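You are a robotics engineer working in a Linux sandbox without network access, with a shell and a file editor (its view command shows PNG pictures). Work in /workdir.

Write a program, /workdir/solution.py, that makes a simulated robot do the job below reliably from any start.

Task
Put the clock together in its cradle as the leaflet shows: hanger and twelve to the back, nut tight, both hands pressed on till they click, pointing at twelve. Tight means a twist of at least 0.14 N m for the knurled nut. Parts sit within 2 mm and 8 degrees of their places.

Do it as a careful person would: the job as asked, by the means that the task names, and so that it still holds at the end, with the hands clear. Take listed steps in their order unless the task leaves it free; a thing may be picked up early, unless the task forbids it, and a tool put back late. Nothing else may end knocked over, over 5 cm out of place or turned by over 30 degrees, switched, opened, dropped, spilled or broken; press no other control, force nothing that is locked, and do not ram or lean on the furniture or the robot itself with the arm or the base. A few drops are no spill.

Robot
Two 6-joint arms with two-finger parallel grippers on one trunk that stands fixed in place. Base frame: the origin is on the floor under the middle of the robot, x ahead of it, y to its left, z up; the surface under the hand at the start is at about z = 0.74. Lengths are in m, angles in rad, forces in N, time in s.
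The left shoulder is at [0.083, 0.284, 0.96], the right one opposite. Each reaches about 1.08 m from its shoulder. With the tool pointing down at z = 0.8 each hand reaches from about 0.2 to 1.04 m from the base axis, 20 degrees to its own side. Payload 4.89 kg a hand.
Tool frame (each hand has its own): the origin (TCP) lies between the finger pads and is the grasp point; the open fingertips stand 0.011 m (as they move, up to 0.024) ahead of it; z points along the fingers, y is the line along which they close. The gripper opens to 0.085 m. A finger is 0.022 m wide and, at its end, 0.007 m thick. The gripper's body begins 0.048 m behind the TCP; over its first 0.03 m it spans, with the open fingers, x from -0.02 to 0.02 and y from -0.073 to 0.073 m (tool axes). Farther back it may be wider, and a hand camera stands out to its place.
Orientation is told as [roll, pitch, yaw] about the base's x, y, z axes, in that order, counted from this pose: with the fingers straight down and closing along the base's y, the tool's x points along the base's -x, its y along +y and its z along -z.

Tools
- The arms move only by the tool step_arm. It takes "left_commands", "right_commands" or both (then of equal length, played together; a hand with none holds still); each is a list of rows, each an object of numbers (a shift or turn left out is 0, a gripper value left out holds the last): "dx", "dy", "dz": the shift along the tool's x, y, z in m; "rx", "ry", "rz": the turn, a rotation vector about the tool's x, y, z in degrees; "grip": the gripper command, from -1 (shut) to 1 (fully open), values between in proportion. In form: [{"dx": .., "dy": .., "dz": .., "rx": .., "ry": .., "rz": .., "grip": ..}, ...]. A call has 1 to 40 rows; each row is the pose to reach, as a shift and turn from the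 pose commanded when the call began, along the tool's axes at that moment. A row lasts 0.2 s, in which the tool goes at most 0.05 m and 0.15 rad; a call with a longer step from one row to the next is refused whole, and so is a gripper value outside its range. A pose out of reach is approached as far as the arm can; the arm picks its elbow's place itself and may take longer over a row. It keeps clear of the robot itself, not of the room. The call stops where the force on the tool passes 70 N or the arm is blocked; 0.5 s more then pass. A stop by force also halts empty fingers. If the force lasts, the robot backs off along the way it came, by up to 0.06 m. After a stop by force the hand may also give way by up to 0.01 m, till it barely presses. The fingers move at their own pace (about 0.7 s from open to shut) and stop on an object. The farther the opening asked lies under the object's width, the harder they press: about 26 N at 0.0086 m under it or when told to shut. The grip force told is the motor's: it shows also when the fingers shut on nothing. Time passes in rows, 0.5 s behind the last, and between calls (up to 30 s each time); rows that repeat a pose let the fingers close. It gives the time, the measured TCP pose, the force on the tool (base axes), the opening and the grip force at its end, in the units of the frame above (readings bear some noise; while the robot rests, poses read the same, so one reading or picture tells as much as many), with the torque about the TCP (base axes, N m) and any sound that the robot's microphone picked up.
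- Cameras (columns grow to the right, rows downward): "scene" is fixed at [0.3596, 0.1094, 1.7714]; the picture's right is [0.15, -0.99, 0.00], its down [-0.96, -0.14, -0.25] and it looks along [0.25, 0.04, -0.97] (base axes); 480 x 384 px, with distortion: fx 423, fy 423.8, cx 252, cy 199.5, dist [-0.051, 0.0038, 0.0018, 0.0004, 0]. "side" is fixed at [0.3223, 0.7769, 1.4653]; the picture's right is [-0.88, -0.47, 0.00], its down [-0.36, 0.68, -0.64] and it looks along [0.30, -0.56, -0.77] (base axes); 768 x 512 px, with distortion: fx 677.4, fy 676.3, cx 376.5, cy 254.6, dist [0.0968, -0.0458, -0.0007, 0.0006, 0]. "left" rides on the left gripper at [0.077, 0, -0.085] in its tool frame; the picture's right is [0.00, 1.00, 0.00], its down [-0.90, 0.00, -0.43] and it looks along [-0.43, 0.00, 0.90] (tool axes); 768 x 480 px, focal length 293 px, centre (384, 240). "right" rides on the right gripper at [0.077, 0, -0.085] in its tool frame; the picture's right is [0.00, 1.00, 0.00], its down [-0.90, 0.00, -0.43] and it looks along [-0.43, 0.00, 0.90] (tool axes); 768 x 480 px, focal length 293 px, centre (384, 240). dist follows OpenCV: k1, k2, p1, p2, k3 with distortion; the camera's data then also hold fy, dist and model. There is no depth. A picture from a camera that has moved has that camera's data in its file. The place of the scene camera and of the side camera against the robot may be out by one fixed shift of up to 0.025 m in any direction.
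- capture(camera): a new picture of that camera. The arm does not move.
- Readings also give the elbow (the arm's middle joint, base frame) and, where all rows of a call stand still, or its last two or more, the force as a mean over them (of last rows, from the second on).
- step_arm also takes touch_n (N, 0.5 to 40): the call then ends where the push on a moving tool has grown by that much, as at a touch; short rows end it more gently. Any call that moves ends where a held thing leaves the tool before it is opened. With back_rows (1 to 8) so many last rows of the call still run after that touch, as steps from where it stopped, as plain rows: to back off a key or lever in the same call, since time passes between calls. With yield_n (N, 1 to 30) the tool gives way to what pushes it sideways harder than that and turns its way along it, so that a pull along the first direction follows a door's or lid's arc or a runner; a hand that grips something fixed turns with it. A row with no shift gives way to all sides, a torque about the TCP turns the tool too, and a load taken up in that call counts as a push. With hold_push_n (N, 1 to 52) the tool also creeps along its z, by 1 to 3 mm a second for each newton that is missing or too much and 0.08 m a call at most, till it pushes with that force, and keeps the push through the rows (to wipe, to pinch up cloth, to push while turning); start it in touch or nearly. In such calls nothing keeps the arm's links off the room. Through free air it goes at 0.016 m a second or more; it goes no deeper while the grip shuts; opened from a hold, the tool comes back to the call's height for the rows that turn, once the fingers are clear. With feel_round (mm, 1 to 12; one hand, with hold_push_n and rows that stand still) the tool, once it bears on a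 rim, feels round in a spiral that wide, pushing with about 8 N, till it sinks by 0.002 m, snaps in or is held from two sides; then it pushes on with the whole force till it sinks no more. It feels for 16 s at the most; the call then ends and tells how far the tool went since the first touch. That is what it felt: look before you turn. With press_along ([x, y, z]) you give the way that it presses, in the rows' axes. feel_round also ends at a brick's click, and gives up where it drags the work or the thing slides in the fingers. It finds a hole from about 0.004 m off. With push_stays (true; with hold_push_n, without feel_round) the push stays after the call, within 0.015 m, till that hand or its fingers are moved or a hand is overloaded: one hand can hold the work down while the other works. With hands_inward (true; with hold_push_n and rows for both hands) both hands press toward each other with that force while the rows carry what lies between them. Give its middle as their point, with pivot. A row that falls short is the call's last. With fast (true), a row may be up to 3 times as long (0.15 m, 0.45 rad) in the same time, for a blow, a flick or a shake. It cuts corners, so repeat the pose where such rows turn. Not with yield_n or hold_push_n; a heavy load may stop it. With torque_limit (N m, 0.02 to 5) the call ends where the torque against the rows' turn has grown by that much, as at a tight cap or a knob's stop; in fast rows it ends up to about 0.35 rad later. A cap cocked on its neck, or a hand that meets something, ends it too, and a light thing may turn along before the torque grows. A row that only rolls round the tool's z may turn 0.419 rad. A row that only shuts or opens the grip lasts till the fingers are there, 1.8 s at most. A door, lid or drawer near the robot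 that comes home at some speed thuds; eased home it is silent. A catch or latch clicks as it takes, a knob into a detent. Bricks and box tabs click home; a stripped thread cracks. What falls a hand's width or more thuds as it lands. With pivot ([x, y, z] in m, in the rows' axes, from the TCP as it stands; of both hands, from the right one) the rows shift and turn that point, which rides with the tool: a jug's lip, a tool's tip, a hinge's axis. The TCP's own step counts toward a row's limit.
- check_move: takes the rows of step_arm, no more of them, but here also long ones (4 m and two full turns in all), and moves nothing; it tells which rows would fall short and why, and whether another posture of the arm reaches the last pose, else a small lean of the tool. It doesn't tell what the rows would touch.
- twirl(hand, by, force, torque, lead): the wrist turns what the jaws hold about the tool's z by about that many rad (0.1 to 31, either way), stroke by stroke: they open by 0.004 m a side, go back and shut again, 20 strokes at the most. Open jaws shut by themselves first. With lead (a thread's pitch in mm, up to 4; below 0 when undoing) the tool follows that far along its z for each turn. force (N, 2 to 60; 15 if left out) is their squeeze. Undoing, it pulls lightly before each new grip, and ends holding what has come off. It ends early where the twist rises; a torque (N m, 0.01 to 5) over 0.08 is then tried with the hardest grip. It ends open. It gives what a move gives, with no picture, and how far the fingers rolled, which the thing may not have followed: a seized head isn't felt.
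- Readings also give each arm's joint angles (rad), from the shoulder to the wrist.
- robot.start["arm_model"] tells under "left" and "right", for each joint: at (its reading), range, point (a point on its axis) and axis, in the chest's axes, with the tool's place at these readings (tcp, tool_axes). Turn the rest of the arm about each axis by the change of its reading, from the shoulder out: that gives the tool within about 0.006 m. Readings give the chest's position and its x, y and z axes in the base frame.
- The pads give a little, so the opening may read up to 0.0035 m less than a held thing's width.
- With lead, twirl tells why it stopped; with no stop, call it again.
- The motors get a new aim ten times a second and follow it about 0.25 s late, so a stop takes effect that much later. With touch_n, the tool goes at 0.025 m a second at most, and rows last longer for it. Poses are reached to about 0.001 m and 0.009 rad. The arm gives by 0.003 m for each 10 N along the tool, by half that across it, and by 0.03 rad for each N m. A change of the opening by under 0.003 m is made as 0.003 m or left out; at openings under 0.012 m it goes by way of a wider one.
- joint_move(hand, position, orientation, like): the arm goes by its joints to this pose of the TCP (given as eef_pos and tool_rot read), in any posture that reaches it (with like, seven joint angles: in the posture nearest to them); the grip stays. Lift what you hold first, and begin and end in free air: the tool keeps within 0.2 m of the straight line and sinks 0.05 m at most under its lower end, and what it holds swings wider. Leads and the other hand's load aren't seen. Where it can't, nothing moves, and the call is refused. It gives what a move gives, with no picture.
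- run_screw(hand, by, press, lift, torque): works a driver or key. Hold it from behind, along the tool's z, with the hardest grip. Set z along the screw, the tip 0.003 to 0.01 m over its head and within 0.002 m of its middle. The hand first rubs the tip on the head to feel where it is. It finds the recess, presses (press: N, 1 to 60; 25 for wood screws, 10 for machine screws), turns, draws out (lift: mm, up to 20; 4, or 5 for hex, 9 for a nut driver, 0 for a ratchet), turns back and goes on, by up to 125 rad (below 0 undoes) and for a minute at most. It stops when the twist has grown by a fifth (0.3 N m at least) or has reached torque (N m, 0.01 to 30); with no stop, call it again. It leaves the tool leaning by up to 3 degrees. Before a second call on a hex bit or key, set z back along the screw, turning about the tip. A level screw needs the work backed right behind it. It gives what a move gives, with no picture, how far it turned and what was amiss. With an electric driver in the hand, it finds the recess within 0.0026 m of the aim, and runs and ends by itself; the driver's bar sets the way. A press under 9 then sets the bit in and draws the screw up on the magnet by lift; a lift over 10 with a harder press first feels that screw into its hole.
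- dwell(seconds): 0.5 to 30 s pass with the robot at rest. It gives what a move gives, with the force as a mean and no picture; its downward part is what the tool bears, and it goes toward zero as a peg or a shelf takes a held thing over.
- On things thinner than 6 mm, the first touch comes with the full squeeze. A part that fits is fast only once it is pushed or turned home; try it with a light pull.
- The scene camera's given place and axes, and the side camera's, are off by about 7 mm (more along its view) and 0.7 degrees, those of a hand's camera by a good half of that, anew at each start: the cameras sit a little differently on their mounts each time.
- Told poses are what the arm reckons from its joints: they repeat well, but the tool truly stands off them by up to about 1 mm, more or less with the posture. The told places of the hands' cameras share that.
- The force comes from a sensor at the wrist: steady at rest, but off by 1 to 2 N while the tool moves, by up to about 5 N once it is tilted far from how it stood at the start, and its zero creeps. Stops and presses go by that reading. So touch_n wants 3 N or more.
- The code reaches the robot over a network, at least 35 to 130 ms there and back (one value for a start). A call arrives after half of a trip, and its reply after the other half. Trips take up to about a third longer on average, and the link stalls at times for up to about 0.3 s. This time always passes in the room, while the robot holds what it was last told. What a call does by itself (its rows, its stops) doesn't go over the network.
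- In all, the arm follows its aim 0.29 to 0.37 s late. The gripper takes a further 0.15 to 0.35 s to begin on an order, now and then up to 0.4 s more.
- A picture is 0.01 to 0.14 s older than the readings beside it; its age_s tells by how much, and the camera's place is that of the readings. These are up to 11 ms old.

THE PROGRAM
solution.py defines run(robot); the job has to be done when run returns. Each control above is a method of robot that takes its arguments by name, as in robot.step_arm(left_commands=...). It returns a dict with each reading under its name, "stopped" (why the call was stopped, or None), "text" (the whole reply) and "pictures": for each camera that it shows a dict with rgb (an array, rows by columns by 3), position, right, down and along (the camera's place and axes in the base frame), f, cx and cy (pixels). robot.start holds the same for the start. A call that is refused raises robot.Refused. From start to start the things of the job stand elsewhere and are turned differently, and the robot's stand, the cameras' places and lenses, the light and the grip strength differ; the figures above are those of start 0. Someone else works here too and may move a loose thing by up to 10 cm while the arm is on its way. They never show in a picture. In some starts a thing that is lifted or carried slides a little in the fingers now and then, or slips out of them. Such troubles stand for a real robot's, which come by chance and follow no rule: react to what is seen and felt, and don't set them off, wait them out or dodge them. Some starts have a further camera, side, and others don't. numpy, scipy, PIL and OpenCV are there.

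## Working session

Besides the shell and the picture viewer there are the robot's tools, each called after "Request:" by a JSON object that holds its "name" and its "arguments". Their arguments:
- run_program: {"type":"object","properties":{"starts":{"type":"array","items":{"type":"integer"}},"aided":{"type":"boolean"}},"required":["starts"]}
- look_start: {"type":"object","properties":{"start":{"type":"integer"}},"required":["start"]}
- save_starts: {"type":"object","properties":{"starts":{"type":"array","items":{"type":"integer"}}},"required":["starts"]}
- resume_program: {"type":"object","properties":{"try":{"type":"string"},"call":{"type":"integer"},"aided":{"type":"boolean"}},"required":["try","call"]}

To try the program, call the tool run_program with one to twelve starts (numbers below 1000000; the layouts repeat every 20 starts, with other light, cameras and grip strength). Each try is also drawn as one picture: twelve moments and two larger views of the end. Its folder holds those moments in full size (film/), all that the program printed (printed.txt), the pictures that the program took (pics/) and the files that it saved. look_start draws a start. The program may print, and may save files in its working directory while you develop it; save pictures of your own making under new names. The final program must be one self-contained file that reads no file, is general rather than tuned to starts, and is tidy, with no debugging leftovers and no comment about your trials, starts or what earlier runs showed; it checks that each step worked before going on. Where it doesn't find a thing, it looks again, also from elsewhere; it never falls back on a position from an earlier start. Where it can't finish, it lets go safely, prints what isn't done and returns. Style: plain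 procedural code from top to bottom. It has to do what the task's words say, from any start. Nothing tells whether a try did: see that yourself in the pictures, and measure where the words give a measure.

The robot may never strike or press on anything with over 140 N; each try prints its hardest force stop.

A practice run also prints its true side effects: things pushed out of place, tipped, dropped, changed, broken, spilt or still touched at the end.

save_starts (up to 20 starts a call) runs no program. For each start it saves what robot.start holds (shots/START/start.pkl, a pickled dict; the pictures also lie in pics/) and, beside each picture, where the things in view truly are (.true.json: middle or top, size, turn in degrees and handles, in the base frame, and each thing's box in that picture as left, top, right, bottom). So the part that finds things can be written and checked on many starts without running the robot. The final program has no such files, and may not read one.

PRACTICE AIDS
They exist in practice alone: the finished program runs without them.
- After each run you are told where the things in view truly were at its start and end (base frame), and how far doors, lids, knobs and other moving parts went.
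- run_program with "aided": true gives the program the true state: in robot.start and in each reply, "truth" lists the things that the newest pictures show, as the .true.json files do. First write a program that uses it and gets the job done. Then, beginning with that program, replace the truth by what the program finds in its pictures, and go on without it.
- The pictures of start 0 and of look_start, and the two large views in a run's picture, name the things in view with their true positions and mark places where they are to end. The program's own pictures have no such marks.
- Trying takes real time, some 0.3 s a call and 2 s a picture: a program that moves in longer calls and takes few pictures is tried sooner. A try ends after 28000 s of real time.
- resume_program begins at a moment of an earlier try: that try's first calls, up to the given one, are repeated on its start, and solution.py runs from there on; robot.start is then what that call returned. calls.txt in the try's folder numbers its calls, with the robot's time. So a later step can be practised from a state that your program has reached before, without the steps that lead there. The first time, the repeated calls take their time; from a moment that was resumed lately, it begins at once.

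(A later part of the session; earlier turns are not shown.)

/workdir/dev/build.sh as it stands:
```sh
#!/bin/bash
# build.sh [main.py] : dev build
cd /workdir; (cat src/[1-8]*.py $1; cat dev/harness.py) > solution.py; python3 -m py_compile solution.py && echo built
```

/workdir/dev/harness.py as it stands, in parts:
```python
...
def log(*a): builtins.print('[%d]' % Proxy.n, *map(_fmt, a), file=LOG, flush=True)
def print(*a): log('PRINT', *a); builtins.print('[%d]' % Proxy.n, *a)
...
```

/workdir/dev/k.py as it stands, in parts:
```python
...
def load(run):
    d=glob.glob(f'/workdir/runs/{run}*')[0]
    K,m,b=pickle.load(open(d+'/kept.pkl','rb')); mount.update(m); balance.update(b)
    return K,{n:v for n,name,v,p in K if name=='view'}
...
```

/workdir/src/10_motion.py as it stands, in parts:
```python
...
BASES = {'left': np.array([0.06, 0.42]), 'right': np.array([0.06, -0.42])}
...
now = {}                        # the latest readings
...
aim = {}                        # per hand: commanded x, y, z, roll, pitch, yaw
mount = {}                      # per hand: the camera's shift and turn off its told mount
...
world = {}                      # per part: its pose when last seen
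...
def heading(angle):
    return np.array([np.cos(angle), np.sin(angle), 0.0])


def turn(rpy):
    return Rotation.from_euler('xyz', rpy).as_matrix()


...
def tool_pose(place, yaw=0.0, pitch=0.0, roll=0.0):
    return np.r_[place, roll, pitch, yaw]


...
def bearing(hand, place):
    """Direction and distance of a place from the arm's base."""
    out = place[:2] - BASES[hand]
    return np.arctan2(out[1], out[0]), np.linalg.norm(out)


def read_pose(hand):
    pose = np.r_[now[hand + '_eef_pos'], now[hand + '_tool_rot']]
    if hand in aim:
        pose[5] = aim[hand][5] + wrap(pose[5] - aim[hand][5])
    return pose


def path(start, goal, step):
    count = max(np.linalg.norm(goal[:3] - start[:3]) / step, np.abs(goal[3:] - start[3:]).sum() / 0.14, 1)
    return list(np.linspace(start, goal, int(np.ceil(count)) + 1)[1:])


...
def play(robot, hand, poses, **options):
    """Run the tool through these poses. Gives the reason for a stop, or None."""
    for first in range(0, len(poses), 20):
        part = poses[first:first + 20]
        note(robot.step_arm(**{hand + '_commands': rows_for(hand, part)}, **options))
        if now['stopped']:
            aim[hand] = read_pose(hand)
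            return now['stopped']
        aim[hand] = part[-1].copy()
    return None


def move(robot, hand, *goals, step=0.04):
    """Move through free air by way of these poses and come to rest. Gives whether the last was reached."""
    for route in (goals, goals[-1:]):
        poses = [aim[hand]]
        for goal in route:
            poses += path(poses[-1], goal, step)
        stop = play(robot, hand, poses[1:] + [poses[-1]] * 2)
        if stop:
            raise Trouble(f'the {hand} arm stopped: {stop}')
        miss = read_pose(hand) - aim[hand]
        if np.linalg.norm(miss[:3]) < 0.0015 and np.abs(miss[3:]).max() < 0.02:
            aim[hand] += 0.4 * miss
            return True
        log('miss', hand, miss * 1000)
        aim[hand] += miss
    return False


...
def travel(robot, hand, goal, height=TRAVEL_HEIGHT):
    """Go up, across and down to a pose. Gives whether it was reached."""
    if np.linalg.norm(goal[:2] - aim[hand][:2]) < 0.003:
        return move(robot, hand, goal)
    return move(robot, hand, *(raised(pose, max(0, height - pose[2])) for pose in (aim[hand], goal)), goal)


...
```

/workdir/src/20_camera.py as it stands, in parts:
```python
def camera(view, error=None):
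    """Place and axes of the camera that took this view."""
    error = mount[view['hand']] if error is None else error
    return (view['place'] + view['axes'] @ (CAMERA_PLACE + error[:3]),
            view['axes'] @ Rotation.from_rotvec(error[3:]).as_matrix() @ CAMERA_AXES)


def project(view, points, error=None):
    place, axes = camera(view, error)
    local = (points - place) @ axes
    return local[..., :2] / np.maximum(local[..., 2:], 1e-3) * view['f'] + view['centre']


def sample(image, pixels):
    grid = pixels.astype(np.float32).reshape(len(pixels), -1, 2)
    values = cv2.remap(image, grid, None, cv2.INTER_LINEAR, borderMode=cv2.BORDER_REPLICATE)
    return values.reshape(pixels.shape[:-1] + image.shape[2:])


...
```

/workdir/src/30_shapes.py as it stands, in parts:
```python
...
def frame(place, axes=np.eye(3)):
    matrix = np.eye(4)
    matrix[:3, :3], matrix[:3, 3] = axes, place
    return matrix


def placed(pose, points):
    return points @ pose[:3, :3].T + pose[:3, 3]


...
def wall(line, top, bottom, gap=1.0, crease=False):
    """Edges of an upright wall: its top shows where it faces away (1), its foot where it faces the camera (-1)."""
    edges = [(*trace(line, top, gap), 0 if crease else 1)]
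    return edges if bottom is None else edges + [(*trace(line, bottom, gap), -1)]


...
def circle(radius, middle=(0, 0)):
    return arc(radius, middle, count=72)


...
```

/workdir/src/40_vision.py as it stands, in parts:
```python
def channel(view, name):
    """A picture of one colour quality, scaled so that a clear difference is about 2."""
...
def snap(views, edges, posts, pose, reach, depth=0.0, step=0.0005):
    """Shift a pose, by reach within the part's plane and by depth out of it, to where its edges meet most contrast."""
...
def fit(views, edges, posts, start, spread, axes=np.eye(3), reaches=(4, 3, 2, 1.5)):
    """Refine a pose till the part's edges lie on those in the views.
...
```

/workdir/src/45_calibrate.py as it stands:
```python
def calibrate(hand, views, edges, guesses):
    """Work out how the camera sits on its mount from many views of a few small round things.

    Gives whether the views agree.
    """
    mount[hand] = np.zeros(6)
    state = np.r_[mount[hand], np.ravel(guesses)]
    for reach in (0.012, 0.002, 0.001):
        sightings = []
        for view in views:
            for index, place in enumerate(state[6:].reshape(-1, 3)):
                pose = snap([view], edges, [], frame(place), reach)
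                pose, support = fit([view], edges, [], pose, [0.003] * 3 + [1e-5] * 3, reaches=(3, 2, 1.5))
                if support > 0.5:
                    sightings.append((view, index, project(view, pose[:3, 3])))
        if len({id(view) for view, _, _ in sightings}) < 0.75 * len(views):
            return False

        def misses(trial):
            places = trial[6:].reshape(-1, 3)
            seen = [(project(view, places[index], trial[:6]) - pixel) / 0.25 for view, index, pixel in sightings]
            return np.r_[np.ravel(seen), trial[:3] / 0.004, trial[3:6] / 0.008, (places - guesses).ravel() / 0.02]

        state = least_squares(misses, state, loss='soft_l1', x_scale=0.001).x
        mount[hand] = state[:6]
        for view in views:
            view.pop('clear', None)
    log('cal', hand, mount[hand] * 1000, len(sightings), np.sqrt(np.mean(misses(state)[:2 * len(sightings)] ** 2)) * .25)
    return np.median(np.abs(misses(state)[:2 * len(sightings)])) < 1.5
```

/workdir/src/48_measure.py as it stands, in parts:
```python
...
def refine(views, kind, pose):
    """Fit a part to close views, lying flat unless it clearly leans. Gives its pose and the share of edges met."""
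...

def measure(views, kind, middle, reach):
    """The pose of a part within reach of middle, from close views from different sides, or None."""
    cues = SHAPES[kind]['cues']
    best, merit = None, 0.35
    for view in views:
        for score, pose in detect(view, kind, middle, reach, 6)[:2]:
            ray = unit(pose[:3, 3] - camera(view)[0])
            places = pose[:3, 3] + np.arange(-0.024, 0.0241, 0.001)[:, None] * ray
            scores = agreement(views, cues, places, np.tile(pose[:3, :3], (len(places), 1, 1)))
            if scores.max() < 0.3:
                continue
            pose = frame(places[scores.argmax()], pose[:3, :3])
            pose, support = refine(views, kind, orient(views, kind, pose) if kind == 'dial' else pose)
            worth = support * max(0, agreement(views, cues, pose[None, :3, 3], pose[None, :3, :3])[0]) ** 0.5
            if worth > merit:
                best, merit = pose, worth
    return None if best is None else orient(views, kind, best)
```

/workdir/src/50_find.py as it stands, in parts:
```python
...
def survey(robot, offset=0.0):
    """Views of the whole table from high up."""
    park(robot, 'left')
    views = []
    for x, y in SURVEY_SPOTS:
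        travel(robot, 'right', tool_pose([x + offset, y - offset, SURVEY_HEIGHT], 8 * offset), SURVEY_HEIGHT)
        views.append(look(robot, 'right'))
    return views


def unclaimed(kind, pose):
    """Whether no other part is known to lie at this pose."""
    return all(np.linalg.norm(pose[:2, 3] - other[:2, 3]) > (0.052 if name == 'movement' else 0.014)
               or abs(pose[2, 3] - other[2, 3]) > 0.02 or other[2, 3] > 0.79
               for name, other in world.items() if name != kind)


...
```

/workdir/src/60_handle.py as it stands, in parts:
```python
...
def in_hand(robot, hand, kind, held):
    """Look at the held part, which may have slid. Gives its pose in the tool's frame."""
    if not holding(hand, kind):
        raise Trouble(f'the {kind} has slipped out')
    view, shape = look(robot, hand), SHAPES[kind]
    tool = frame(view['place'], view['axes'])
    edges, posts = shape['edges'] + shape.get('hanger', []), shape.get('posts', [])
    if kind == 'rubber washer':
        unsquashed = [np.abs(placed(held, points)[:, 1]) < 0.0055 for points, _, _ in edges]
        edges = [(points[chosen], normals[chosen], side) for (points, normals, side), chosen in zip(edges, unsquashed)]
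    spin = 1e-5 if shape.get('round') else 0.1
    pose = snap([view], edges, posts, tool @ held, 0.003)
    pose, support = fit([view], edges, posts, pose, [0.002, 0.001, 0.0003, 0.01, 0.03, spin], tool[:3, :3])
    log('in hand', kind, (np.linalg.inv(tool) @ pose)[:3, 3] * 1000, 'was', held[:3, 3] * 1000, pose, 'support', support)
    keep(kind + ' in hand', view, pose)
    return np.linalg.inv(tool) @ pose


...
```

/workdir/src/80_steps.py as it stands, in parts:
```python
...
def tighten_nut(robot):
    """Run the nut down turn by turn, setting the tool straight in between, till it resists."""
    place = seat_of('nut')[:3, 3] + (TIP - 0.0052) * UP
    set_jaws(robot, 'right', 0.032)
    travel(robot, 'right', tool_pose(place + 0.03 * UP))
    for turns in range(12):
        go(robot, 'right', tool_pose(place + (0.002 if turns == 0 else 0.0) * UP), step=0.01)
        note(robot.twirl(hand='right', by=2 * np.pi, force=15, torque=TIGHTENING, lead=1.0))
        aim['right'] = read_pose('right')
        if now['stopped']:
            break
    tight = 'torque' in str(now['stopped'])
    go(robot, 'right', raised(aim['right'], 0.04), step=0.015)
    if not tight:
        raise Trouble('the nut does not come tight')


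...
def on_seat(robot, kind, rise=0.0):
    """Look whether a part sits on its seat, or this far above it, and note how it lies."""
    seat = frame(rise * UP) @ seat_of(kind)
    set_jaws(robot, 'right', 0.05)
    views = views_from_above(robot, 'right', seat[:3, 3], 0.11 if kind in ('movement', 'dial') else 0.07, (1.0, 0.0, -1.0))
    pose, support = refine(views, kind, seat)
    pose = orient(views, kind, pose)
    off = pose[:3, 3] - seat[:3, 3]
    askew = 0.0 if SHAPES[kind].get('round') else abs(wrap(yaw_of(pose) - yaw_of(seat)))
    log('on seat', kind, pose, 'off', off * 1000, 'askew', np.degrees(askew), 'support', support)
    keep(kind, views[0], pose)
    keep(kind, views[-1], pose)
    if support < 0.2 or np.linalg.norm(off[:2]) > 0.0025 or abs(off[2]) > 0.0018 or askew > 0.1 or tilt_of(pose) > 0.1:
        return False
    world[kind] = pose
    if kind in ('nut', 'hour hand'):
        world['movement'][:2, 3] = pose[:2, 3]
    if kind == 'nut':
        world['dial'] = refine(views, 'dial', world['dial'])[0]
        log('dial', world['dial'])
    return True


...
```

```bash
cd /workdir; cat > dev/t16.py <<'E'
import sys; sys.path.insert(0,'dev')
from k import *
K,V=load('019_start9')
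ns=[n for n in V if 43<n<=63]
views=[V[n] for n in ns]
dial=frame([0.555,0.225,0.821],turn([0,0,np.radians(54)]))
mids=placed(dial,np.array([0.08*heading(np.pi/6*h) for h in range(1,12,2)]))
edges=wall(circle(2.7),0,None,0.5,True)
S=[]
for j,v in enumerate(views):
    for i,m in enumerate(mids):
        pose=snap([v],edges,[],frame(m),0.002); pose,s=fit([v],edges,[],pose,[0.003]*3+[1e-5]*3,reaches=(3,2,1.5))
        if s>.5: S.append((j,i,project(v,pose[:3,3])))
def mis(x): return np.ravel([project(views[j],x[6:].reshape(-1,3)[i],x[:6])-p for j,i,p in S])
r=least_squares(mis,np.r_[mount['left'],mids.ravel()],x_scale=.001); R=mis(r.x).reshape(-1,2)
print(r.x*1000,R.std())
for j in range(10): print(j,views[j]['place']*1000,[np.round(R[k],1).tolist() for k,s in enumerate(S) if s[0]==j])
E
python3 dev/t16.py; sed -n 38,56p runs/019_start9/trace.txt | cut -c1-150;  grep -E " l t" runs/019_start9/trace.txt | head -16| cut -c1-150
```

```text
[ -0.67   1.91   5.19  -2.31   2.36  -0.36 564.03 305.52 821.35 490.58 273.42 820.65 481.72 193.46 820.27 546.48 145.85 820.35 620.04 178.05 820.91 628.91 257.92 821.5 ] 0.5229012454157154
0 [554.9 223.5 945.8] [[-0.1, 0.1], [-0.0, -0.1], [-0.1, -0.1], [-0.1, 0.1], [-0.1, 0.1], [-0.2, 0.2]]
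1 [621.7 219.2 956.6] [[0.5, 0.3], [0.7, 0.3], [0.7, -0.1], [0.4, -0.2], [0.2, -0.0], [0.2, 0.2]]
2 [555.2 223.8 871.2] [[0.0, 0.1], [-0.4, 0.2], [-0.4, 0.5], [-0.5, 0.5], [-0.5, 0.4], [-0.2, 0.2]]
3 [561.2 258.3 892.7] [[-0.8, 0.5], [-0.6, -0.3], [-1.2, -0.7], [-1.8, -0.4]]
4 [548.9 188.6 892.3] [[1.0, -0.7], [0.8, -0.6], [0.5, -0.5], [1.0, -0.3], [2.0, -0.9], [1.4, -0.8]]
5 [519.7 223.  892.6] [[-0.6, 0.2], [-0.3, 0.2], [0.6, -0.1], [0.5, -0.5], [0.0, -0.4], [-0.3, 0.0]]
6 [590.  223.7 892.4] [[0.0, -0.5], [-0.2, -0.6], [-0.7, -0.4], [-0.8, 0.2], [-0.4, 0.4], [-0.0, 0.1]]
7 [555.4 223.7 871.8] [[-0.3, 0.1], [-0.1, 0.5], [0.3, 0.6], [0.5, 0.4], [0.3, 0.1], [0.1, 0.2]]
8 [621.9 227.4 955.9] [[-0.3, 0.5], [-0.4, 0.3], [-0.5, 0.6], [-0.3, 0.8], [-0.3, 0.9], [-0.2, 0.9]]
9 [555.2 223.6 871.4] [[-0.2, -0.5], [0.2, -0.8], [0.2, -0.4], [0.1, -0.2], [-0.1, 0.1], [0.2, -0.3]]
71 step_arm r t121 p[629.6 -25.  913.7] r[-0.2  0.  57.3] F[ 0.1  0.4 -0.2] w85.3 g0  | 
73 step_arm r t125 p[629.8 -25.  913.7] r[ -0.3  -0.1 -57.3] F[0.2 0.5 0. ] w85.3 g0  | 
75 step_arm r t127 p[629.8 -25.  913.8] r[ -0.3  -0.1 -57.3] F[ 0.2  0.6 -0.1] w21.3 g0  | 
76 step_arm r t130 p[ 593.2 -161.7  889.6] r[  0.1  -0.1 -15.3] F[ 0.2  0.9 -0.2] w21.3 g0  | 
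77 step_arm r t134 p[ 592.7 -161.4  820. ] r[  0.1  -0.1 -15.3] F[0.7 0.  0. ] w21.3 g0 {'touch_n': 4.0} | 
79 step_arm r t137 p[ 592.6 -161.5  783. ] r[  0.1  -0.1 -15.3] F[ 0.8  0.6 -0.4] w21.3 g0 {'touch_n': 4.0} | 
81 step_arm r t138 p[ 592.6 -161.4  783. ] r[  0.2  -0.1 -15.3] F[0.8 0.9 0. ] w7.3 g38  | 
82 step_arm r t140 p[ 592.4 -161.3  803.1] r[  0.1  -0.1 -15.3] F[ 1.   0.3 -1.5] w7.3 g38  | 
84 step_arm r t144 p[635.6 -28.9 870.2] r[ 0.2  0.  44.8] F[ 0.9  0.4 -1.1] w7.3 g38  | 
86 step_arm r t145 p[635.4 -29.9 864.1] r[-0.1  0.4 45.3] F[ 1.   0.3 -0.4] w7.3 g38  | 
87 step_arm r t147 p[636.  -29.9 850.9] r[-0.1  0.3 45.3] F[ 0.4  0.4 -0.7] w7.3 g38 {'touch_n': 4.0} | stopped in row 6 (right hand): the force on th
88 step_arm r t150 p[635.8 -30.  844.9] r[ 0.1 -0.2 45.3] F[0.8 1.4 7.5] w7.3 g38 {'hold_push_n': 7.0, 'yield_n': 1.0} | 
89 step_arm r t151 p[635.9 -30.1 845. ] r[ 0.1 -0.1 45.3] F[0.5 0.  0.1] w21.3 g0  | 
90 step_arm r t153 p[634.6 -30.7 886.2] r[ 0.1 -0.1 45.3] F[ 0.6  0.  -1.2] w21.3 g0  | 
91 step_arm r t155 p[634.6 -30.7 886.1] r[ 0.1 -0.1 45.3] F[ 0.9  0.1 -1.1] w50.5 g0  | 
92 step_arm r t156 p[635.3 -29.6 928.3] r[ 0.3  0.3 57. ] F[ 0.3  0.5 -0.9] w50.5 g0  | 
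94 step_arm r t159 p[635.4 -30.1 928.2] r[ 0.   0.1 -0.1] F[ 1.   0.3 -0.9] w50.5 g0  | 
96 step_arm r t162 p[635.5 -30.  928.4] r[ -0.1   0.1 -57.2] F[ 1.   0.4 -0.4] w50.5 g0  | 
98 step_arm r t165 p[ 512.8 -365.5  885.1] r[  0.    0.  -57.3] F[ 0.7  0.8 -0.7] w50.5 g0  | 
3 step_arm l t5 p[ 399.7  659.9 1059.6] r[-0.1  0.2  0.1] F[-0.1 -0.3  0.5] w85.3 g0  | 
42 step_arm l t76 p[548.3 229.2 931.1] r[ 0.  -0.2  0.1] F[-0.6  0.2 -0.4] w85.3 g0  | 
44 step_arm l t78 p[554.9 223.5 945.8] r[ 0.1 -0.2  0.1] F[-0.4  0.7  0.1] w85.3 g0  | 
46 step_arm l t80 p[621.7 219.2 956.6] r[ 0.2  0.1 59.9] F[-0.6 -0.3  0.5] w85.3 g0  | 
48 step_arm l t83 p[555.2 223.8 871.2] r[  0.1   0.1 119.9] F[0.3 0.2 0.8] w85.3 g0  | 
50 step_arm l t86 p[561.2 258.3 892.7] r[ 0.1 28.  80.1] F[ 0.8  0.4 -1.5] w85.3 g0  | 
52 step_arm l t89 p[548.9 188.6 892.3] r[ -0.1 -27.9  80. ] F[0.9 0.3 2.1] w85.3 g0  | 
54 step_arm l t92 p[519.7 223.  892.6] r[  0.3 -28.1   0. ] F[-0.1  1.3  1.1] w85.3 g0  | 
56 step_arm l t94 p[590.  223.7 892.4] r[ 0.  27.8 -0.2] F[ 1.  -1.1  0. ] w85.3 g0  | 
58 step_arm l t96 p[555.4 223.7 871.8] r[ 0.1  0.  -0.2] F[-0.2 -0.1  0.6] w85.3 g0  | 
60 step_arm l t99 p[621.9 227.4 955.9] r[ -0.1   0.2 -60. ] F[0.  0.4 0.6] w85.3 g0  | 
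62 step_arm l t102 p[555.2 223.6 871.4] r[  -0.2    0.1 -110.1] F[ 0.4 -0.2  1.1] w85.3 g0  | 
64 step_arm l t108 p[ 399.3  660.2 1059.1] r[ 0.  -0.2  0.1] F[ 0.7 -0.5  0.7] w85.3 g0  | 
65 step_arm l t109 p[ 399.3  660.1 1059.1] r[ 0.  -0.2  0. ] F[ 0.5 -0.7  0.7] w85.3 g0  | 
190 step_arm l t323 p[ 399.7  659.8 1058.9] r[ 0.  -0.2  0. ] F[0.4 0.1 0.6] w85.3 g0  | 
249 step_arm l t427 p[ 399.8  660.  1058.7] r[ 0.  -0.2  0. ] F[-0.3  0.4  0.2] w85.3 g0  | 
```

```bash
cd /workdir; python3 - <<'E'
def sub(p,a,b):
    s=open(p).read(); assert a in s,(p,a); open(p,'w').write(s.replace(a,b,1))
sub('src/45_calibrate.py',')) < 1.5',')) < 4')
sub('src/10_motion.py','''        if now['stopped']:
            aim[hand] = read_pose(hand)
            return now['stopped']
        aim[hand] = part[-1].copy()
    return None
''','''        aim[hand] = part[-1].copy()
        miss = read_pose(hand) - aim[hand]
        if now['stopped'] or np.linalg.norm(miss[:3]) > 0.005 or np.abs(miss[3:]).max() > 0.05:
            aim[hand] += miss
            break
    return now['stopped']
''')
sub('src/10_motion.py','''"""Run the tool through these poses. Gives the reason for a stop, or None."""''','''"""Run the tool through these poses, as far as it gets. Gives the reason for a stop, or None."""''')
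sub('src/10_motion.py','''        miss = read_pose(hand) - aim[hand]
        if np.linalg.norm(miss[:3]) < 0.0015 and np.abs(miss[3:]).max() < 0.02:
            aim[hand] += 0.4 * miss
            return True
        log('miss', hand, miss * 1000)
        aim[hand] += miss
''','''        miss = read_pose(hand) - goals[-1]
        if np.linalg.norm(miss[:3]) < 0.0015 and np.abs(miss[3:]).max() < 0.02:
            aim[hand] += 0.4 * miss
            return True
        log('miss', hand, miss * 1000)
        aim[hand] = read_pose(hand)
''')
sub('src/50_find.py','''def unclaimed(kind, pose):
    """Whether no other part is known to lie at this pose."""
    return all(np.linalg.norm(pose[:2, 3] - other[:2, 3]) > (0.052 if name == 'movement' else 0.014)
               or abs(pose[2, 3] - other[2, 3]) > 0.02 or other[2, 3] > 0.79
               for name, other in world.items() if name != kind)
''','''def possible(kind, pose):
    """Whether a part can lie at this pose: not in another's place, in the air, or on the leaflet behind the cradle."""
    apart = {name: np.linalg.norm(pose[:2, 3] - other[:2, 3]) for name, other in world.items() if name != kind}
    if 'cradle' in apart:
        behind, aside = pose[:2, 3] - world['cradle'][:2, 3]
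        if behind > 0.13 and abs(aside) < 0.28:
            return False
    if pose[2, 3] > 0.79:
        return kind in ('cradle', 'dial') or any(apart.get(name, 1.0) < 0.095 for name in ('cradle', 'dial', 'rest'))
    return all(distance > (0.052 if name == 'movement' else 0.014) or world[name][2, 3] > 0.79
               for name, distance in apart.items())
''')
s=open('src/50_find.py').read().replace('unclaimed','possible'); open('src/50_find.py','w').write(s)
sub('src/50_find.py','''    views = []
    for yaw in sorted(swings, reverse=bool(aim[hand][5] > 0)):
        travel(robot, hand, tool_pose(np.r_[place[:2], max(place[2] + height, 0.885)], yaw))
''','''    ahead, distance = bearing(hand, place)
    spot = np.r_[BASES[hand], max(place[2] + height, 0.885)] + min(distance, 0.885) * heading(ahead)
    views = []
    for yaw in sorted(swings, reverse=bool(aim[hand][5] > 0)):
        travel(robot, hand, tool_pose(spot, yaw))
''')
sub('src/48_measure.py','''def measure(''','''def rubber_shows(views, seat):
    """On the black movement, the rubber washer shows only as a darker line: its rim on the side of the camera."""
    middles = seat[:3, 3] + np.array([(x, y, -3) for x in range(-4, 5) for y in range(-4, 5)]) * 0.0004
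    depths = []
    for view in views:
        toward = camera(view)[0] - seat[:3, 3]
        ways = np.array([heading(np.arctan2(toward[1], toward[0]) + angle) for angle in np.linspace(-1.4, 1.4, 40)])
        inner, rim, outer = (sample(channel(view, 'dark'), project(view, middles[:, None] + radius * ways))
                             for radius in (0.0115, 0.013, 0.0145))
        depths.append(rim - np.maximum(inner, outer))
    log('rubber line', np.median(np.hstack(depths), axis=1).max())
    return np.median(np.hstack(depths), axis=1).max() > 0.08


def measure(''')
sub('src/80_steps.py','''    pose, support = refine(views, kind, seat)
''','''    if kind == 'rubber washer':
        return rubber_shows(views, seat)
    pose, support = refine(views, kind, seat)
''')
E
dev/build.sh; rm -rf runs/0{02,03,04,05,08,09,12,13,15,16}_*/pics
```

```text
built
```

Request:
{"name": "run_program", "arguments": {"starts": [0,9,11,16,14,18], "aided": true}}

```text
start 0: the program ran to its end; ended at 733 s after 315 calls; force stops 0; side effects: none; picture: runs/020_start0/film.png
truly, at the start (base frame, m): clock movement middle [0.551, 0.167, 0.763], turned -178.0 degrees; rubber washer middle [0.535, -0.165, 0.756], turned -67.0 degrees; poured clock face middle [0.574, 0.388, 0.818], turned -44.0 degrees; brass washer middle [0.556, -0.215, 0.756], turned -67.0 degrees; knurled nut middle [0.595, -0.194, 0.752], turned -148.0 degrees; hour hand middle [0.645, -0.146, 0.758], turned -67.0 degrees; minute hand middle [0.678, -0.197, 0.758], turned -67.0 degrees; dial rest middle [0.574, 0.388, 0.777], turned -72.0 degrees; clock parts board middle [0.619, -0.189, 0.747], turned -67.0 degrees; leaflet middle [0.905, 0.298, 0.873], turned -100.0 degrees
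truly, at the end (base frame, m): clock movement middle [0.696, 0.17, 0.825], turned -90.0 degrees; rubber washer middle [0.685, 0.17, 0.819], turned -70.0 degrees; poured clock face middle [0.686, 0.17, 0.823], turned -93.0 degrees; brass washer middle [0.685, 0.17, 0.827], turned -87.0 degrees; knurled nut middle [0.685, 0.17, 0.831], turned -177.0 degrees; hour hand middle [0.704, 0.171, 0.839], turned -89.0 degrees; minute hand middle [0.715, 0.171, 0.846], turned -89.0 degrees; dial rest middle [0.574, 0.388, 0.777], turned -72.0 degrees
[311] The clock is put together.

start 9: the program ran to its end; ended at 754 s after 336 calls; force stops 0; side effects: none; picture: runs/020_start9/film.png
truly, at the start (base frame, m): clock movement middle [0.598, -0.171, 0.763], turned -150.0 degrees; rubber washer middle [0.517, -0.369, 0.756], turned -72.0 degrees; poured clock face middle [0.555, 0.225, 0.818], turned -36.0 degrees; brass washer middle [0.534, -0.421, 0.756], turned -72.0 degrees; knurled nut middle [0.638, -0.484, 0.748], turned 105.0 degrees; hour hand middle [0.628, -0.359, 0.758], turned -72.0 degrees; minute hand middle [0.657, -0.412, 0.758], turned -72.0 degrees; clock parts board middle [0.598, -0.4, 0.747], turned -72.0 degrees; dial rest middle [0.555, 0.225, 0.777], turned -64.0 degrees; leaflet middle [0.87, 0.066, 0.873], turned -80.0 degrees
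truly, at the end (base frame, m): clock movement middle [0.647, -0.03, 0.825], turned -90.0 degrees; rubber washer middle [0.636, -0.03, 0.819], turned -45.0 degrees; poured clock face middle [0.636, -0.03, 0.823], turned -91.0 degrees; brass washer middle [0.636, -0.03, 0.827], turned -77.0 degrees; knurled nut middle [0.636, -0.03, 0.831], turned 177.0 degrees; hour hand middle [0.726, -0.318, 0.743], turned -148.0 degrees; minute hand middle [0.657, -0.412, 0.758], turned -72.0 degrees; clock parts board middle [0.598, -0.4, 0.747], turned -72.0 degrees
[260] With the hour hand: the right arm stopped: stopped in row 11 (right hand): the held thing left the tool; the commanded pose is now the measured one.
[278] With the hour hand: the hour hand did not click.
[295] With the hour hand: the hour hand did not click.
[312] With the hour hand: the hour hand did not click.
[329] With the hour hand: the hour hand did not click.
[331] Not done: hour hand, minute hand (the hour hand could not be fitted).

start 11: the program ran to its end; ended at 780 s after 342 calls; force stops 0; side effects: none; picture: runs/020_start11/film.png
truly, at the start (base frame, m): clock movement middle [0.801, 0.066, 0.763], turned 6.0 degrees; rubber washer middle [0.777, -0.1, 0.756], turned -96.0 degrees; poured clock face middle [0.662, 0.362, 0.818], turned -89.0 degrees; brass washer middle [0.771, -0.154, 0.756], turned -96.0 degrees; knurled nut middle [0.628, -0.28, 0.744], turned 147.0 degrees; hour hand middle [0.882, -0.136, 0.758], turned -96.0 degrees; minute hand middle [0.887, -0.197, 0.758], turned -96.0 degrees; dial rest middle [0.662, 0.362, 0.777], turned -117.0 degrees
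truly, at the end (base frame, m): clock movement middle [0.746, 0.17, 0.825], turned -89.0 degrees; rubber washer middle [0.735, 0.17, 0.819], turned -111.0 degrees; poured clock face middle [0.735, 0.17, 0.823], turned -93.0 degrees; brass washer middle [0.735, 0.17, 0.827], turned -117.0 degrees; knurled nut middle [0.735, 0.17, 0.831], turned 118.0 degrees; hour hand middle [0.753, 0.17, 0.839], turned -89.0 degrees; minute hand middle [0.764, 0.171, 0.846], turned -89.0 degrees
[337] The clock is put together.

start 16: the program ran to its end; ended at 705 s after 310 calls; force stops 0; side effects: none; picture: runs/020_start16/film.png
truly, at the start (base frame, m): clock movement middle [0.742, 0.191, 0.763], turned -98.0 degrees; rubber washer middle [0.704, -0.089, 0.756], turned -114.0 degrees; poured clock face middle [0.604, 0.272, 0.818], turned -75.0 degrees; brass washer middle [0.682, -0.139, 0.756], turned -114.0 degrees; knurled nut middle [0.524, -0.41, 0.744], turned 149.0 degrees; hour hand middle [0.793, -0.156, 0.758], turned -114.0 degrees; minute hand middle [0.779, -0.215, 0.758], turned -114.0 degrees; dial rest middle [0.604, 0.272, 0.777], turned -103.0 degrees; clock parts board middle [0.744, -0.167, 0.747], turned -114.0 degrees; leaflet middle [0.921, 0.183, 0.873], turned -93.0 degrees
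truly, at the end (base frame, m): clock movement middle [0.696, 0.07, 0.825], turned -89.0 degrees; rubber washer middle [0.685, 0.07, 0.819], turned -135.0 degrees; poured clock face middle [0.686, 0.07, 0.823], turned -92.0 degrees; brass washer middle [0.686, 0.07, 0.827], turned -137.0 degrees; knurled nut middle [0.685, 0.07, 0.831], turned 124.0 degrees; hour hand middle [0.704, 0.069, 0.839], turned -92.0 degrees; minute hand middle [0.715, 0.069, 0.846], turned -92.0 degrees
[305] The clock is put together.

start 14: the program ran to its end; ended at 758 s after 314 calls; force stops 0; side effects: none; picture: runs/020_start14/film.png
truly, at the start (base frame, m): clock movement middle [0.853, -0.009, 0.763], turned -58.0 degrees; rubber washer middle [0.644, -0.165, 0.756], turned -96.0 degrees; poured clock face middle [0.732, 0.29, 0.818], turned -92.0 degrees; brass washer middle [0.638, -0.22, 0.756], turned -96.0 degrees; knurled nut middle [0.711, -0.388, 0.744], turned -8.0 degrees; hour hand middle [0.749, -0.202, 0.758], turned -96.0 degrees; minute hand middle [0.754, -0.262, 0.758], turned -96.0 degrees; clock parts board middle [0.706, -0.227, 0.747], turned -96.0 degrees
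truly, at the end (base frame, m): clock movement middle [0.797, 0.07, 0.825], turned -90.0 degrees; rubber washer middle [0.785, 0.07, 0.819], turned -123.0 degrees; poured clock face middle [0.786, 0.071, 0.823], turned -93.0 degrees; brass washer middle [0.786, 0.07, 0.827], turned -115.0 degrees; knurled nut middle [0.786, 0.07, 0.831], turned -33.0 degrees; hour hand middle [0.804, 0.07, 0.839], turned -90.0 degrees; minute hand middle [0.815, 0.071, 0.846], turned -88.0 degrees
[309] The clock is put together.

start 18: the program ran to its end; ended at 117 s after 74 calls; force stops 0; side effects: none; picture: runs/020_start18/film.png
truly, at the start (base frame, m): clock movement middle [0.521, 0.013, 0.763], turned 139.0 degrees; rubber washer middle [0.598, -0.135, 0.756], turned -99.0 degrees; poured clock face middle [0.527, 0.448, 0.818], turned -98.0 degrees; brass washer middle [0.59, -0.19, 0.756], turned -99.0 degrees; knurled nut middle [0.409, -0.175, 0.744], turned 81.0 degrees; hour hand middle [0.701, -0.178, 0.758], turned -99.0 degrees; minute hand middle [0.703, -0.239, 0.758], turned -99.0 degrees; clock parts board middle [0.657, -0.201, 0.747], turned -99.0 degrees; leaflet middle [0.817, 0.215, 0.873], turned -110.0 degrees; dial rest middle [0.527, 0.448, 0.777], turned -126.0 degrees
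truly, at the end (base frame, m): clock movement middle [0.521, 0.013, 0.763], turned 139.0 degrees; rubber washer middle [0.598, -0.135, 0.756], turned -99.0 degrees; poured clock face middle [0.527, 0.448, 0.818], turned -98.0 degrees; brass washer middle [0.59, -0.19, 0.756], turned -99.0 degrees; knurled nut middle [0.409, -0.175, 0.744], turned 81.0 degrees; hour hand middle [0.701, -0.178, 0.758], turned -99.0 degrees; minute hand middle [0.703, -0.239, 0.758], turned -99.0 degrees; dial rest middle [0.527, 0.448, 0.777], turned -126.0 degrees
[70] Not done: movement, rubber washer, dial, brass washer, nut, hour hand, minute hand (the dial was not found).
```

```bash
cd /workdir; sed -n '/checkpoint dial/,$p' runs/020_start0/log.txt | cut -c1-200; cat runs/020_start18/log.txt | cut -c1-200
```

```text
[124] ==== checkpoint dial robot t 208.300 real 229.900
[133] left movement [685.3 169.7 817.9] yaw -0.2 tilt 0.0 0.659
[137] locate dial [574.3 388.  820.9] yaw 45.8 tilt 0.0
[137] plan [534.3 318.7 818.2] [ 90.   0. -30.] 0.045
[144] dial seen [574.2 388.3 820.6] yaw 46.3 tilt 0.3 expected [574.3 388.  820.9] yaw 45.8 tilt 0.0 0.812
[144]       truth dial [574. 388. 818.] yaw 46.000 tilt 0 z [0.815, 0.821]
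[146] dial seen [574.2 388.2 820.7] yaw 46.3 tilt 0.4 expected [574.3 388.  820.9] yaw 45.8 tilt 0.0 0.817
[146]       truth dial [574. 388. 818.] yaw 46.000 tilt 0 z [0.815, 0.821]
[149] dial seen [574.3 388.3 820.8] yaw 46.3 tilt 0.4 expected [574.3 388.  820.9] yaw 45.8 tilt 0.0 0.794
[149]       truth dial [574. 388. 818.] yaw 46.000 tilt 0 z [0.815, 0.821]
[153] dial seen [685.5 169.4 866.8] yaw 0.9 tilt 0.4 expected [685.4 169.6 867.2] yaw 0.9 tilt 0.2 0.655
[153]       truth dial [685. 169. 864.] yaw 1.000 tilt 1 z [0.86, 0.868]
[155] dial seen [685.8 169.  859.7] yaw 0.6 tilt 0.1 expected [685.9 168.9 859.8] yaw 0.6 tilt 0.2 0.689
[155]       truth dial [686. 169. 857.] yaw 1.000 tilt 0 z [0.853, 0.86]
[157] dial seen [685.7 169.1 859.8] yaw 0.6 tilt 0.1 expected [685.8 169.  859.9] yaw 0.6 tilt 0.1 0.690
[157]       truth dial [686. 169. 857.] yaw 1.000 tilt 0 z [0.853, 0.86]
[159] dial seen [685.7 169.8 844.4] yaw 0.5 tilt 0.1 expected [685.5 169.8 844.3] yaw 0.6 tilt 0.1 0.714
[159]       truth dial [685. 170. 842.] yaw 1.000 tilt 0 z [0.838, 0.845]
[161] dial seen [685.8 169.7 844.1] yaw 0.6 tilt 0.1 expected [685.7 169.8 844.1] yaw 0.5 tilt 0.1 0.706
[161]       truth dial [685. 170. 841.] yaw 1.000 tilt 0 z [0.838, 0.845]
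[163] dial seen [685.5 169.8 825.6] yaw 0.6 tilt 0.9 expected [685.5 169.8 825.1] yaw 0.6 tilt 0.5 0.752
[163]       truth dial [685. 170. 823.] yaw 1.000 tilt 1 z [0.818, 0.828]
[175] on seat dial [685.2 169.4 826.2] yaw 0.0 tilt 0.0 off [-0.3  0.1  1. ] askew 0.219 support 0.848
[175]       truth dial [685. 170. 823.] yaw 1.000 tilt 0 z [0.82, 0.826]
[175]       truth dial [685. 170. 823.] yaw 1.000 tilt 0 z [0.82, 0.826]
[175] ==== checkpoint brass washer robot t 308.400 real 343.252
[179] locate brass washer [ 556.7 -215.9  756.5] yaw 0.0 tilt 0.0
[183] low look [ 556.7 -215.7  756.7] yaw -0.0 tilt 0.0 0.834 yaw 15.000
[183]       truth brass washer [ 556. -215.  756.] yaw 23.000 tilt 0 z [0.755, 0.757]
[185] at depth False [ 0.   0.2  0.4 -2.  -2.   1.2] 0.760
[185]       truth brass washer [ 556. -215.  756.] yaw 23.000 tilt 0 z [0.755, 0.757]
[188] in hand brass washer [-0.3 -0.  19.5] was [ 0.1 -0.1 19.5] [ 556.6 -215.6  776.5] yaw 0.1 tilt 0.6 support 0.796
[188]       truth brass washer in hand [ 557. -216.  776.] yaw 23.000 tilt 1 z [0.775, 0.777]
[190] in hand brass washer [-0.3 -0.  19.5] was [-0.3 -0.  19.5] [685.6 169.7 859.7] yaw -15.3 tilt 0.3 support 0.811
[190]       truth brass washer in hand [685. 170. 859.] yaw 8.000 tilt 1 z [0.858, 0.86]
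[192] lowered [-0.3  0.4  0.8  2.   0.  -2.9]
[201] on seat brass washer [685.2 169.7 827.7] yaw -0.2 tilt 0.0 off [-0.4  0.4  1. ] askew 0.000 support 0.705
[201]       truth brass washer [685. 170. 827.] yaw 7.000 tilt 0 z [0.826, 0.828]
[201]       truth brass washer [685. 170. 827.] yaw 7.000 tilt 0 z [0.826, 0.828]
[201] ==== checkpoint nut robot t 353.000 real 395.763
[204] miss right [ 1.2 -0.6  0.9  0.   0.   5. ]
[206] locate nut [ 595.2 -194.2  755.2] yaw -0.0 tilt 0.0
[210] low look [ 595.2 -194.1  755.4] yaw 0.0 tilt 0.0 0.796 yaw 15.000
[210]       truth nut [ 595. -194.  752.] yaw -58.000 tilt 0 z [0.748, 0.755]
[212] at depth False [-0.2  0.4  0.4  2.  -0.  -1.8] 0.772
[212]       truth nut [ 595. -194.  752.] yaw -58.000 tilt 0 z [0.748, 0.755]
[215] in hand nut [ 0.2  0.  18.5] was [-0.1 -0.5 18.5] [ 594.8 -193.8  774.5] yaw 0.1 tilt 0.6 support 0.808
[215]       truth nut in hand [ 595. -194.  771.] yaw -58.000 tilt 0 z [0.767, 0.774]
[217] in hand nut [ 0.3  0.1 18.5] was [ 0.2  0.  18.5] [685.  169.7 863.2] yaw -14.7 tilt 1.3 support 0.714
[217]       truth nut in hand [685. 170. 859.] yaw -73.000 tilt 0 z [0.856, 0.863]
[219] lowered [-0.8  0.1  1.5  2.   2.  -3.9]
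[220] pushed {'yield_n': 1.0} [-0.8  0.2  1.4  2.  -2.  -3.9]
[221]     221 step_arm r t394 p[685.3 171.  859.8] r[-0.5  0.1 -0.4] F[ 0.2 -1.5  0.5] w20.4 g26 {'hold_push_n': 7.0, 'feel_round': 2.5} | the right tool went since the first touch: [0.0, 0.0016, 0.00
[221] pushed {'feel_round': 2.5} [-0.5  1.8  2.  -9.   2.  -3.9]
[222] miss right [-0.1  0.   2.9  0.   1.  -2. ]
[224] in hand nut [ 0.1 -0.1 18.5] was [ 0.3  0.1 18.5] [685.  170.9 868.3] yaw -15.3 tilt 1.8 support 0.816
[224]       truth nut in hand [685. 171. 865.] yaw -74.000 tilt 1 z [0.861, 0.869]
[226] in hand nut [ 0.2 -0.1 18.4] was [ 0.1 -0.1 18.5] [685.6 168.7 864.2] yaw -14.8 tilt 2.3 support 0.811
[226]       truth nut in hand [686. 169. 860.] yaw -73.000 tilt 0 z [0.857, 0.864]
[228] lowered [ 0.2  0.3  7.6  2.  -4.   3.1]
[229] pushed {'yield_n': 1.0} [-2.  -0.5  2.6  3.   2.  -1.9]
[230]     230 step_arm r t412 p[685.4 170.7 859.2] r[-0.4  0.4 -0.3] F[-0.7 -1.8  1.1] w20.4 g26 {'hold_push_n': 7.0, 'feel_round': 2.5} | the right tool went since the first touch: [0.0016, 0.0014, -
[230] pushed {'feel_round': 2.5} [-0.3  1.3  1.5 -7.   7.  -1.9]
[232] miss right [0.2 0.8 3.1 0.  0.  0. ]
[249]     249 twirl r t618 p[686.  169.6 852.8] r[  0.1   0.2 -16. ] F[ 0.6 -0.1 -0.4] w31.6 g0 {'by': 6.283185307179586, 'force': 15, 'torque': 0.2, 'lead': 1.0} | fingers rolled: 0.017 strokes: 2 st
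[257] on seat nut [685.1 169.6 834.6] yaw -0.2 tilt 0.0 off [-0.4  0.3  0.8] askew 0.000 support 0.736
[257]       truth nut [685. 170. 831.] yaw -87.000 tilt 0 z [0.827, 0.835]
[257]       truth nut [685. 170. 831.] yaw -87.000 tilt 0 z [0.827, 0.835]
[257] dial [685.3 169.  825.6] yaw 0.8 tilt 0.0
[257] ==== checkpoint hour hand robot t 629.400 real 1108.621
[261] locate hour hand [ 628.1 -153.3  760.1] yaw 22.7 tilt 0.0
[265] low look [ 628.1 -153.3  760.6] yaw 22.6 tilt 0.0 0.858 yaw 22.705
[265]       truth hour hand [ 645. -146.  758.] yaw 23.000 tilt 0 z [0.755, 0.761]
[267] at depth False [ 0.3 -0.   0.6  4.  -0.  -3.3] 0.847
[267]       truth hour hand [ 645. -146.  758.] yaw 23.000 tilt 0 z [0.755, 0.761]
[270] in hand hour hand [-0.5  0.  18.2] was [ 0.3  0.4 18.1] [ 628.7 -153.   780.8] yaw 23.9 tilt 0.3 support 0.773
[270]       truth hour hand in hand [ 645. -146.  779.] yaw 24.000 tilt 2 z [0.775, 0.782]
[272] in hand hour hand [-0.7  0.1 18.2] was [-0.5  0.  18.2] [685.3 169.2 862.7] yaw 1.0 tilt 0.1 support 0.822
[272]       truth hour hand in hand [703. 169. 861.] yaw 1.000 tilt 2 z [0.857, 0.864]
[274] lowered [ 0.3 -0.3  0.4  2.  -5.   1.8]
[275]     275 step_arm r t662 p[685.2 169.7 859. ] r[ 0.2 -0.4  0. ] F[-2.1 -2.5 15.8] w14.4 g26 {'hold_push_n': 15.0} | heard: snap
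[284] on seat hour hand [685.6 169.7 841.9] yaw 1.2 tilt 0.0 off [0.4 0.1 1. ] askew 0.419 support 0.698
[284]       truth hour hand [704. 170. 839.] yaw 1.000 tilt 0 z [0.836, 0.842]
[284]       truth hour hand [704. 170. 839.] yaw 1.000 tilt 0 z [0.836, 0.842]
[284] ==== checkpoint minute hand robot t 675.900 real 1177.346
[288] locate minute hand [ 651.5 -208.5  759.5] yaw 22.7 tilt 0.0
[292] low look [ 651.6 -208.6  759.8] yaw 22.7 tilt 0.0 0.808 yaw 22.725
[292]       truth minute hand [ 678. -197.  758.] yaw 23.000 tilt 0 z [0.755, 0.761]
[294] at depth False [-0.   0.6  0.5 -2.  -0.  -0.6] 0.840
[294]       truth minute hand [ 678. -197.  758.] yaw 23.000 tilt 0 z [0.755, 0.761]
[297] in hand minute hand [-0.3 -0.  18.6] was [ 0.1 -0.4 18.5] [ 651.7 -207.8  780. ] yaw 22.5 tilt 0.3 support 0.803
[297]       truth minute hand in hand [ 678. -197.  778.] yaw 22.000 tilt 0 z [0.775, 0.781]
[299] in hand minute hand [-0.3 -0.1 18.6] was [-0.3 -0.  18.6] [685.6 169.3 864.5] yaw 1.0 tilt 0.6 support 0.816
[299]       truth minute hand in hand [715. 170. 863.] yaw 1.000 tilt 0 z [0.86, 0.866]
[301] lowered [ 0.1  0.4 -0.1  5.   2.   1. ]
[302]     302 step_arm r t710 p[686.1 170.  866. ] r[ 0.4 -0.1  1.1] F[-2.  -2.1 14.2] w14.4 g26 {'hold_push_n': 15.0} | heard: snap
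[311] on seat minute hand [685.5 170.  848.3] yaw 0.9 tilt 0.0 off [-0.   0.3  0.6] askew 0.107 support 0.747
[311]       truth minute hand [715. 171. 846.] yaw 1.000 tilt 0 z [0.843, 0.849]
[311]       truth minute hand [715. 171. 846.] yaw 1.000 tilt 0 z [0.843, 0.849]
[311] PRINT The clock is put together.
[315] end, real 1243.107
[17] cradle [636.5 166.8 804. ] yaw 0.0 tilt 0.0
[17] movement [525.8  22.5 757. ] yaw 50.0 tilt 0.0
[17] dial None
[17] rubber washer [ 601.  -137.7  757. ] yaw -4.1 tilt 31.5
[17] brass washer [ 592.1 -190.6  757. ] yaw 0.0 tilt 0.0
[17] nut [ 411.7 -176.1  751. ] yaw 0.0 tilt 31.5
[17] hour hand [ 685.1 -176.   757. ] yaw -9.0 tilt 0.0
[17] minute hand [ 675.7 -234.2  757. ] yaw -9.0 tilt 0.0
[19] locate rubber washer [ 602.6 -136.5  750.3] yaw -0.0 tilt 0.0
[39] cal right [ 4.8  1.1 -5.8  0.9 -3.9  0.9] 10 0.151
[65] miss right [  1.5 -10.1  -1.1   3.   -2.   -3. ]
[66] miss right [ 0.5 -9.4 -0.9  3.   0.  -3. ]
[68] miss right [ 1.3 -0.2 -0.9  2.   2.   6. ]
[70] PRINT Not done: movement, rubber washer, dial, brass washer, nut, hour hand, minute hand (the dial was not found).
[74] end, real 148.321
```

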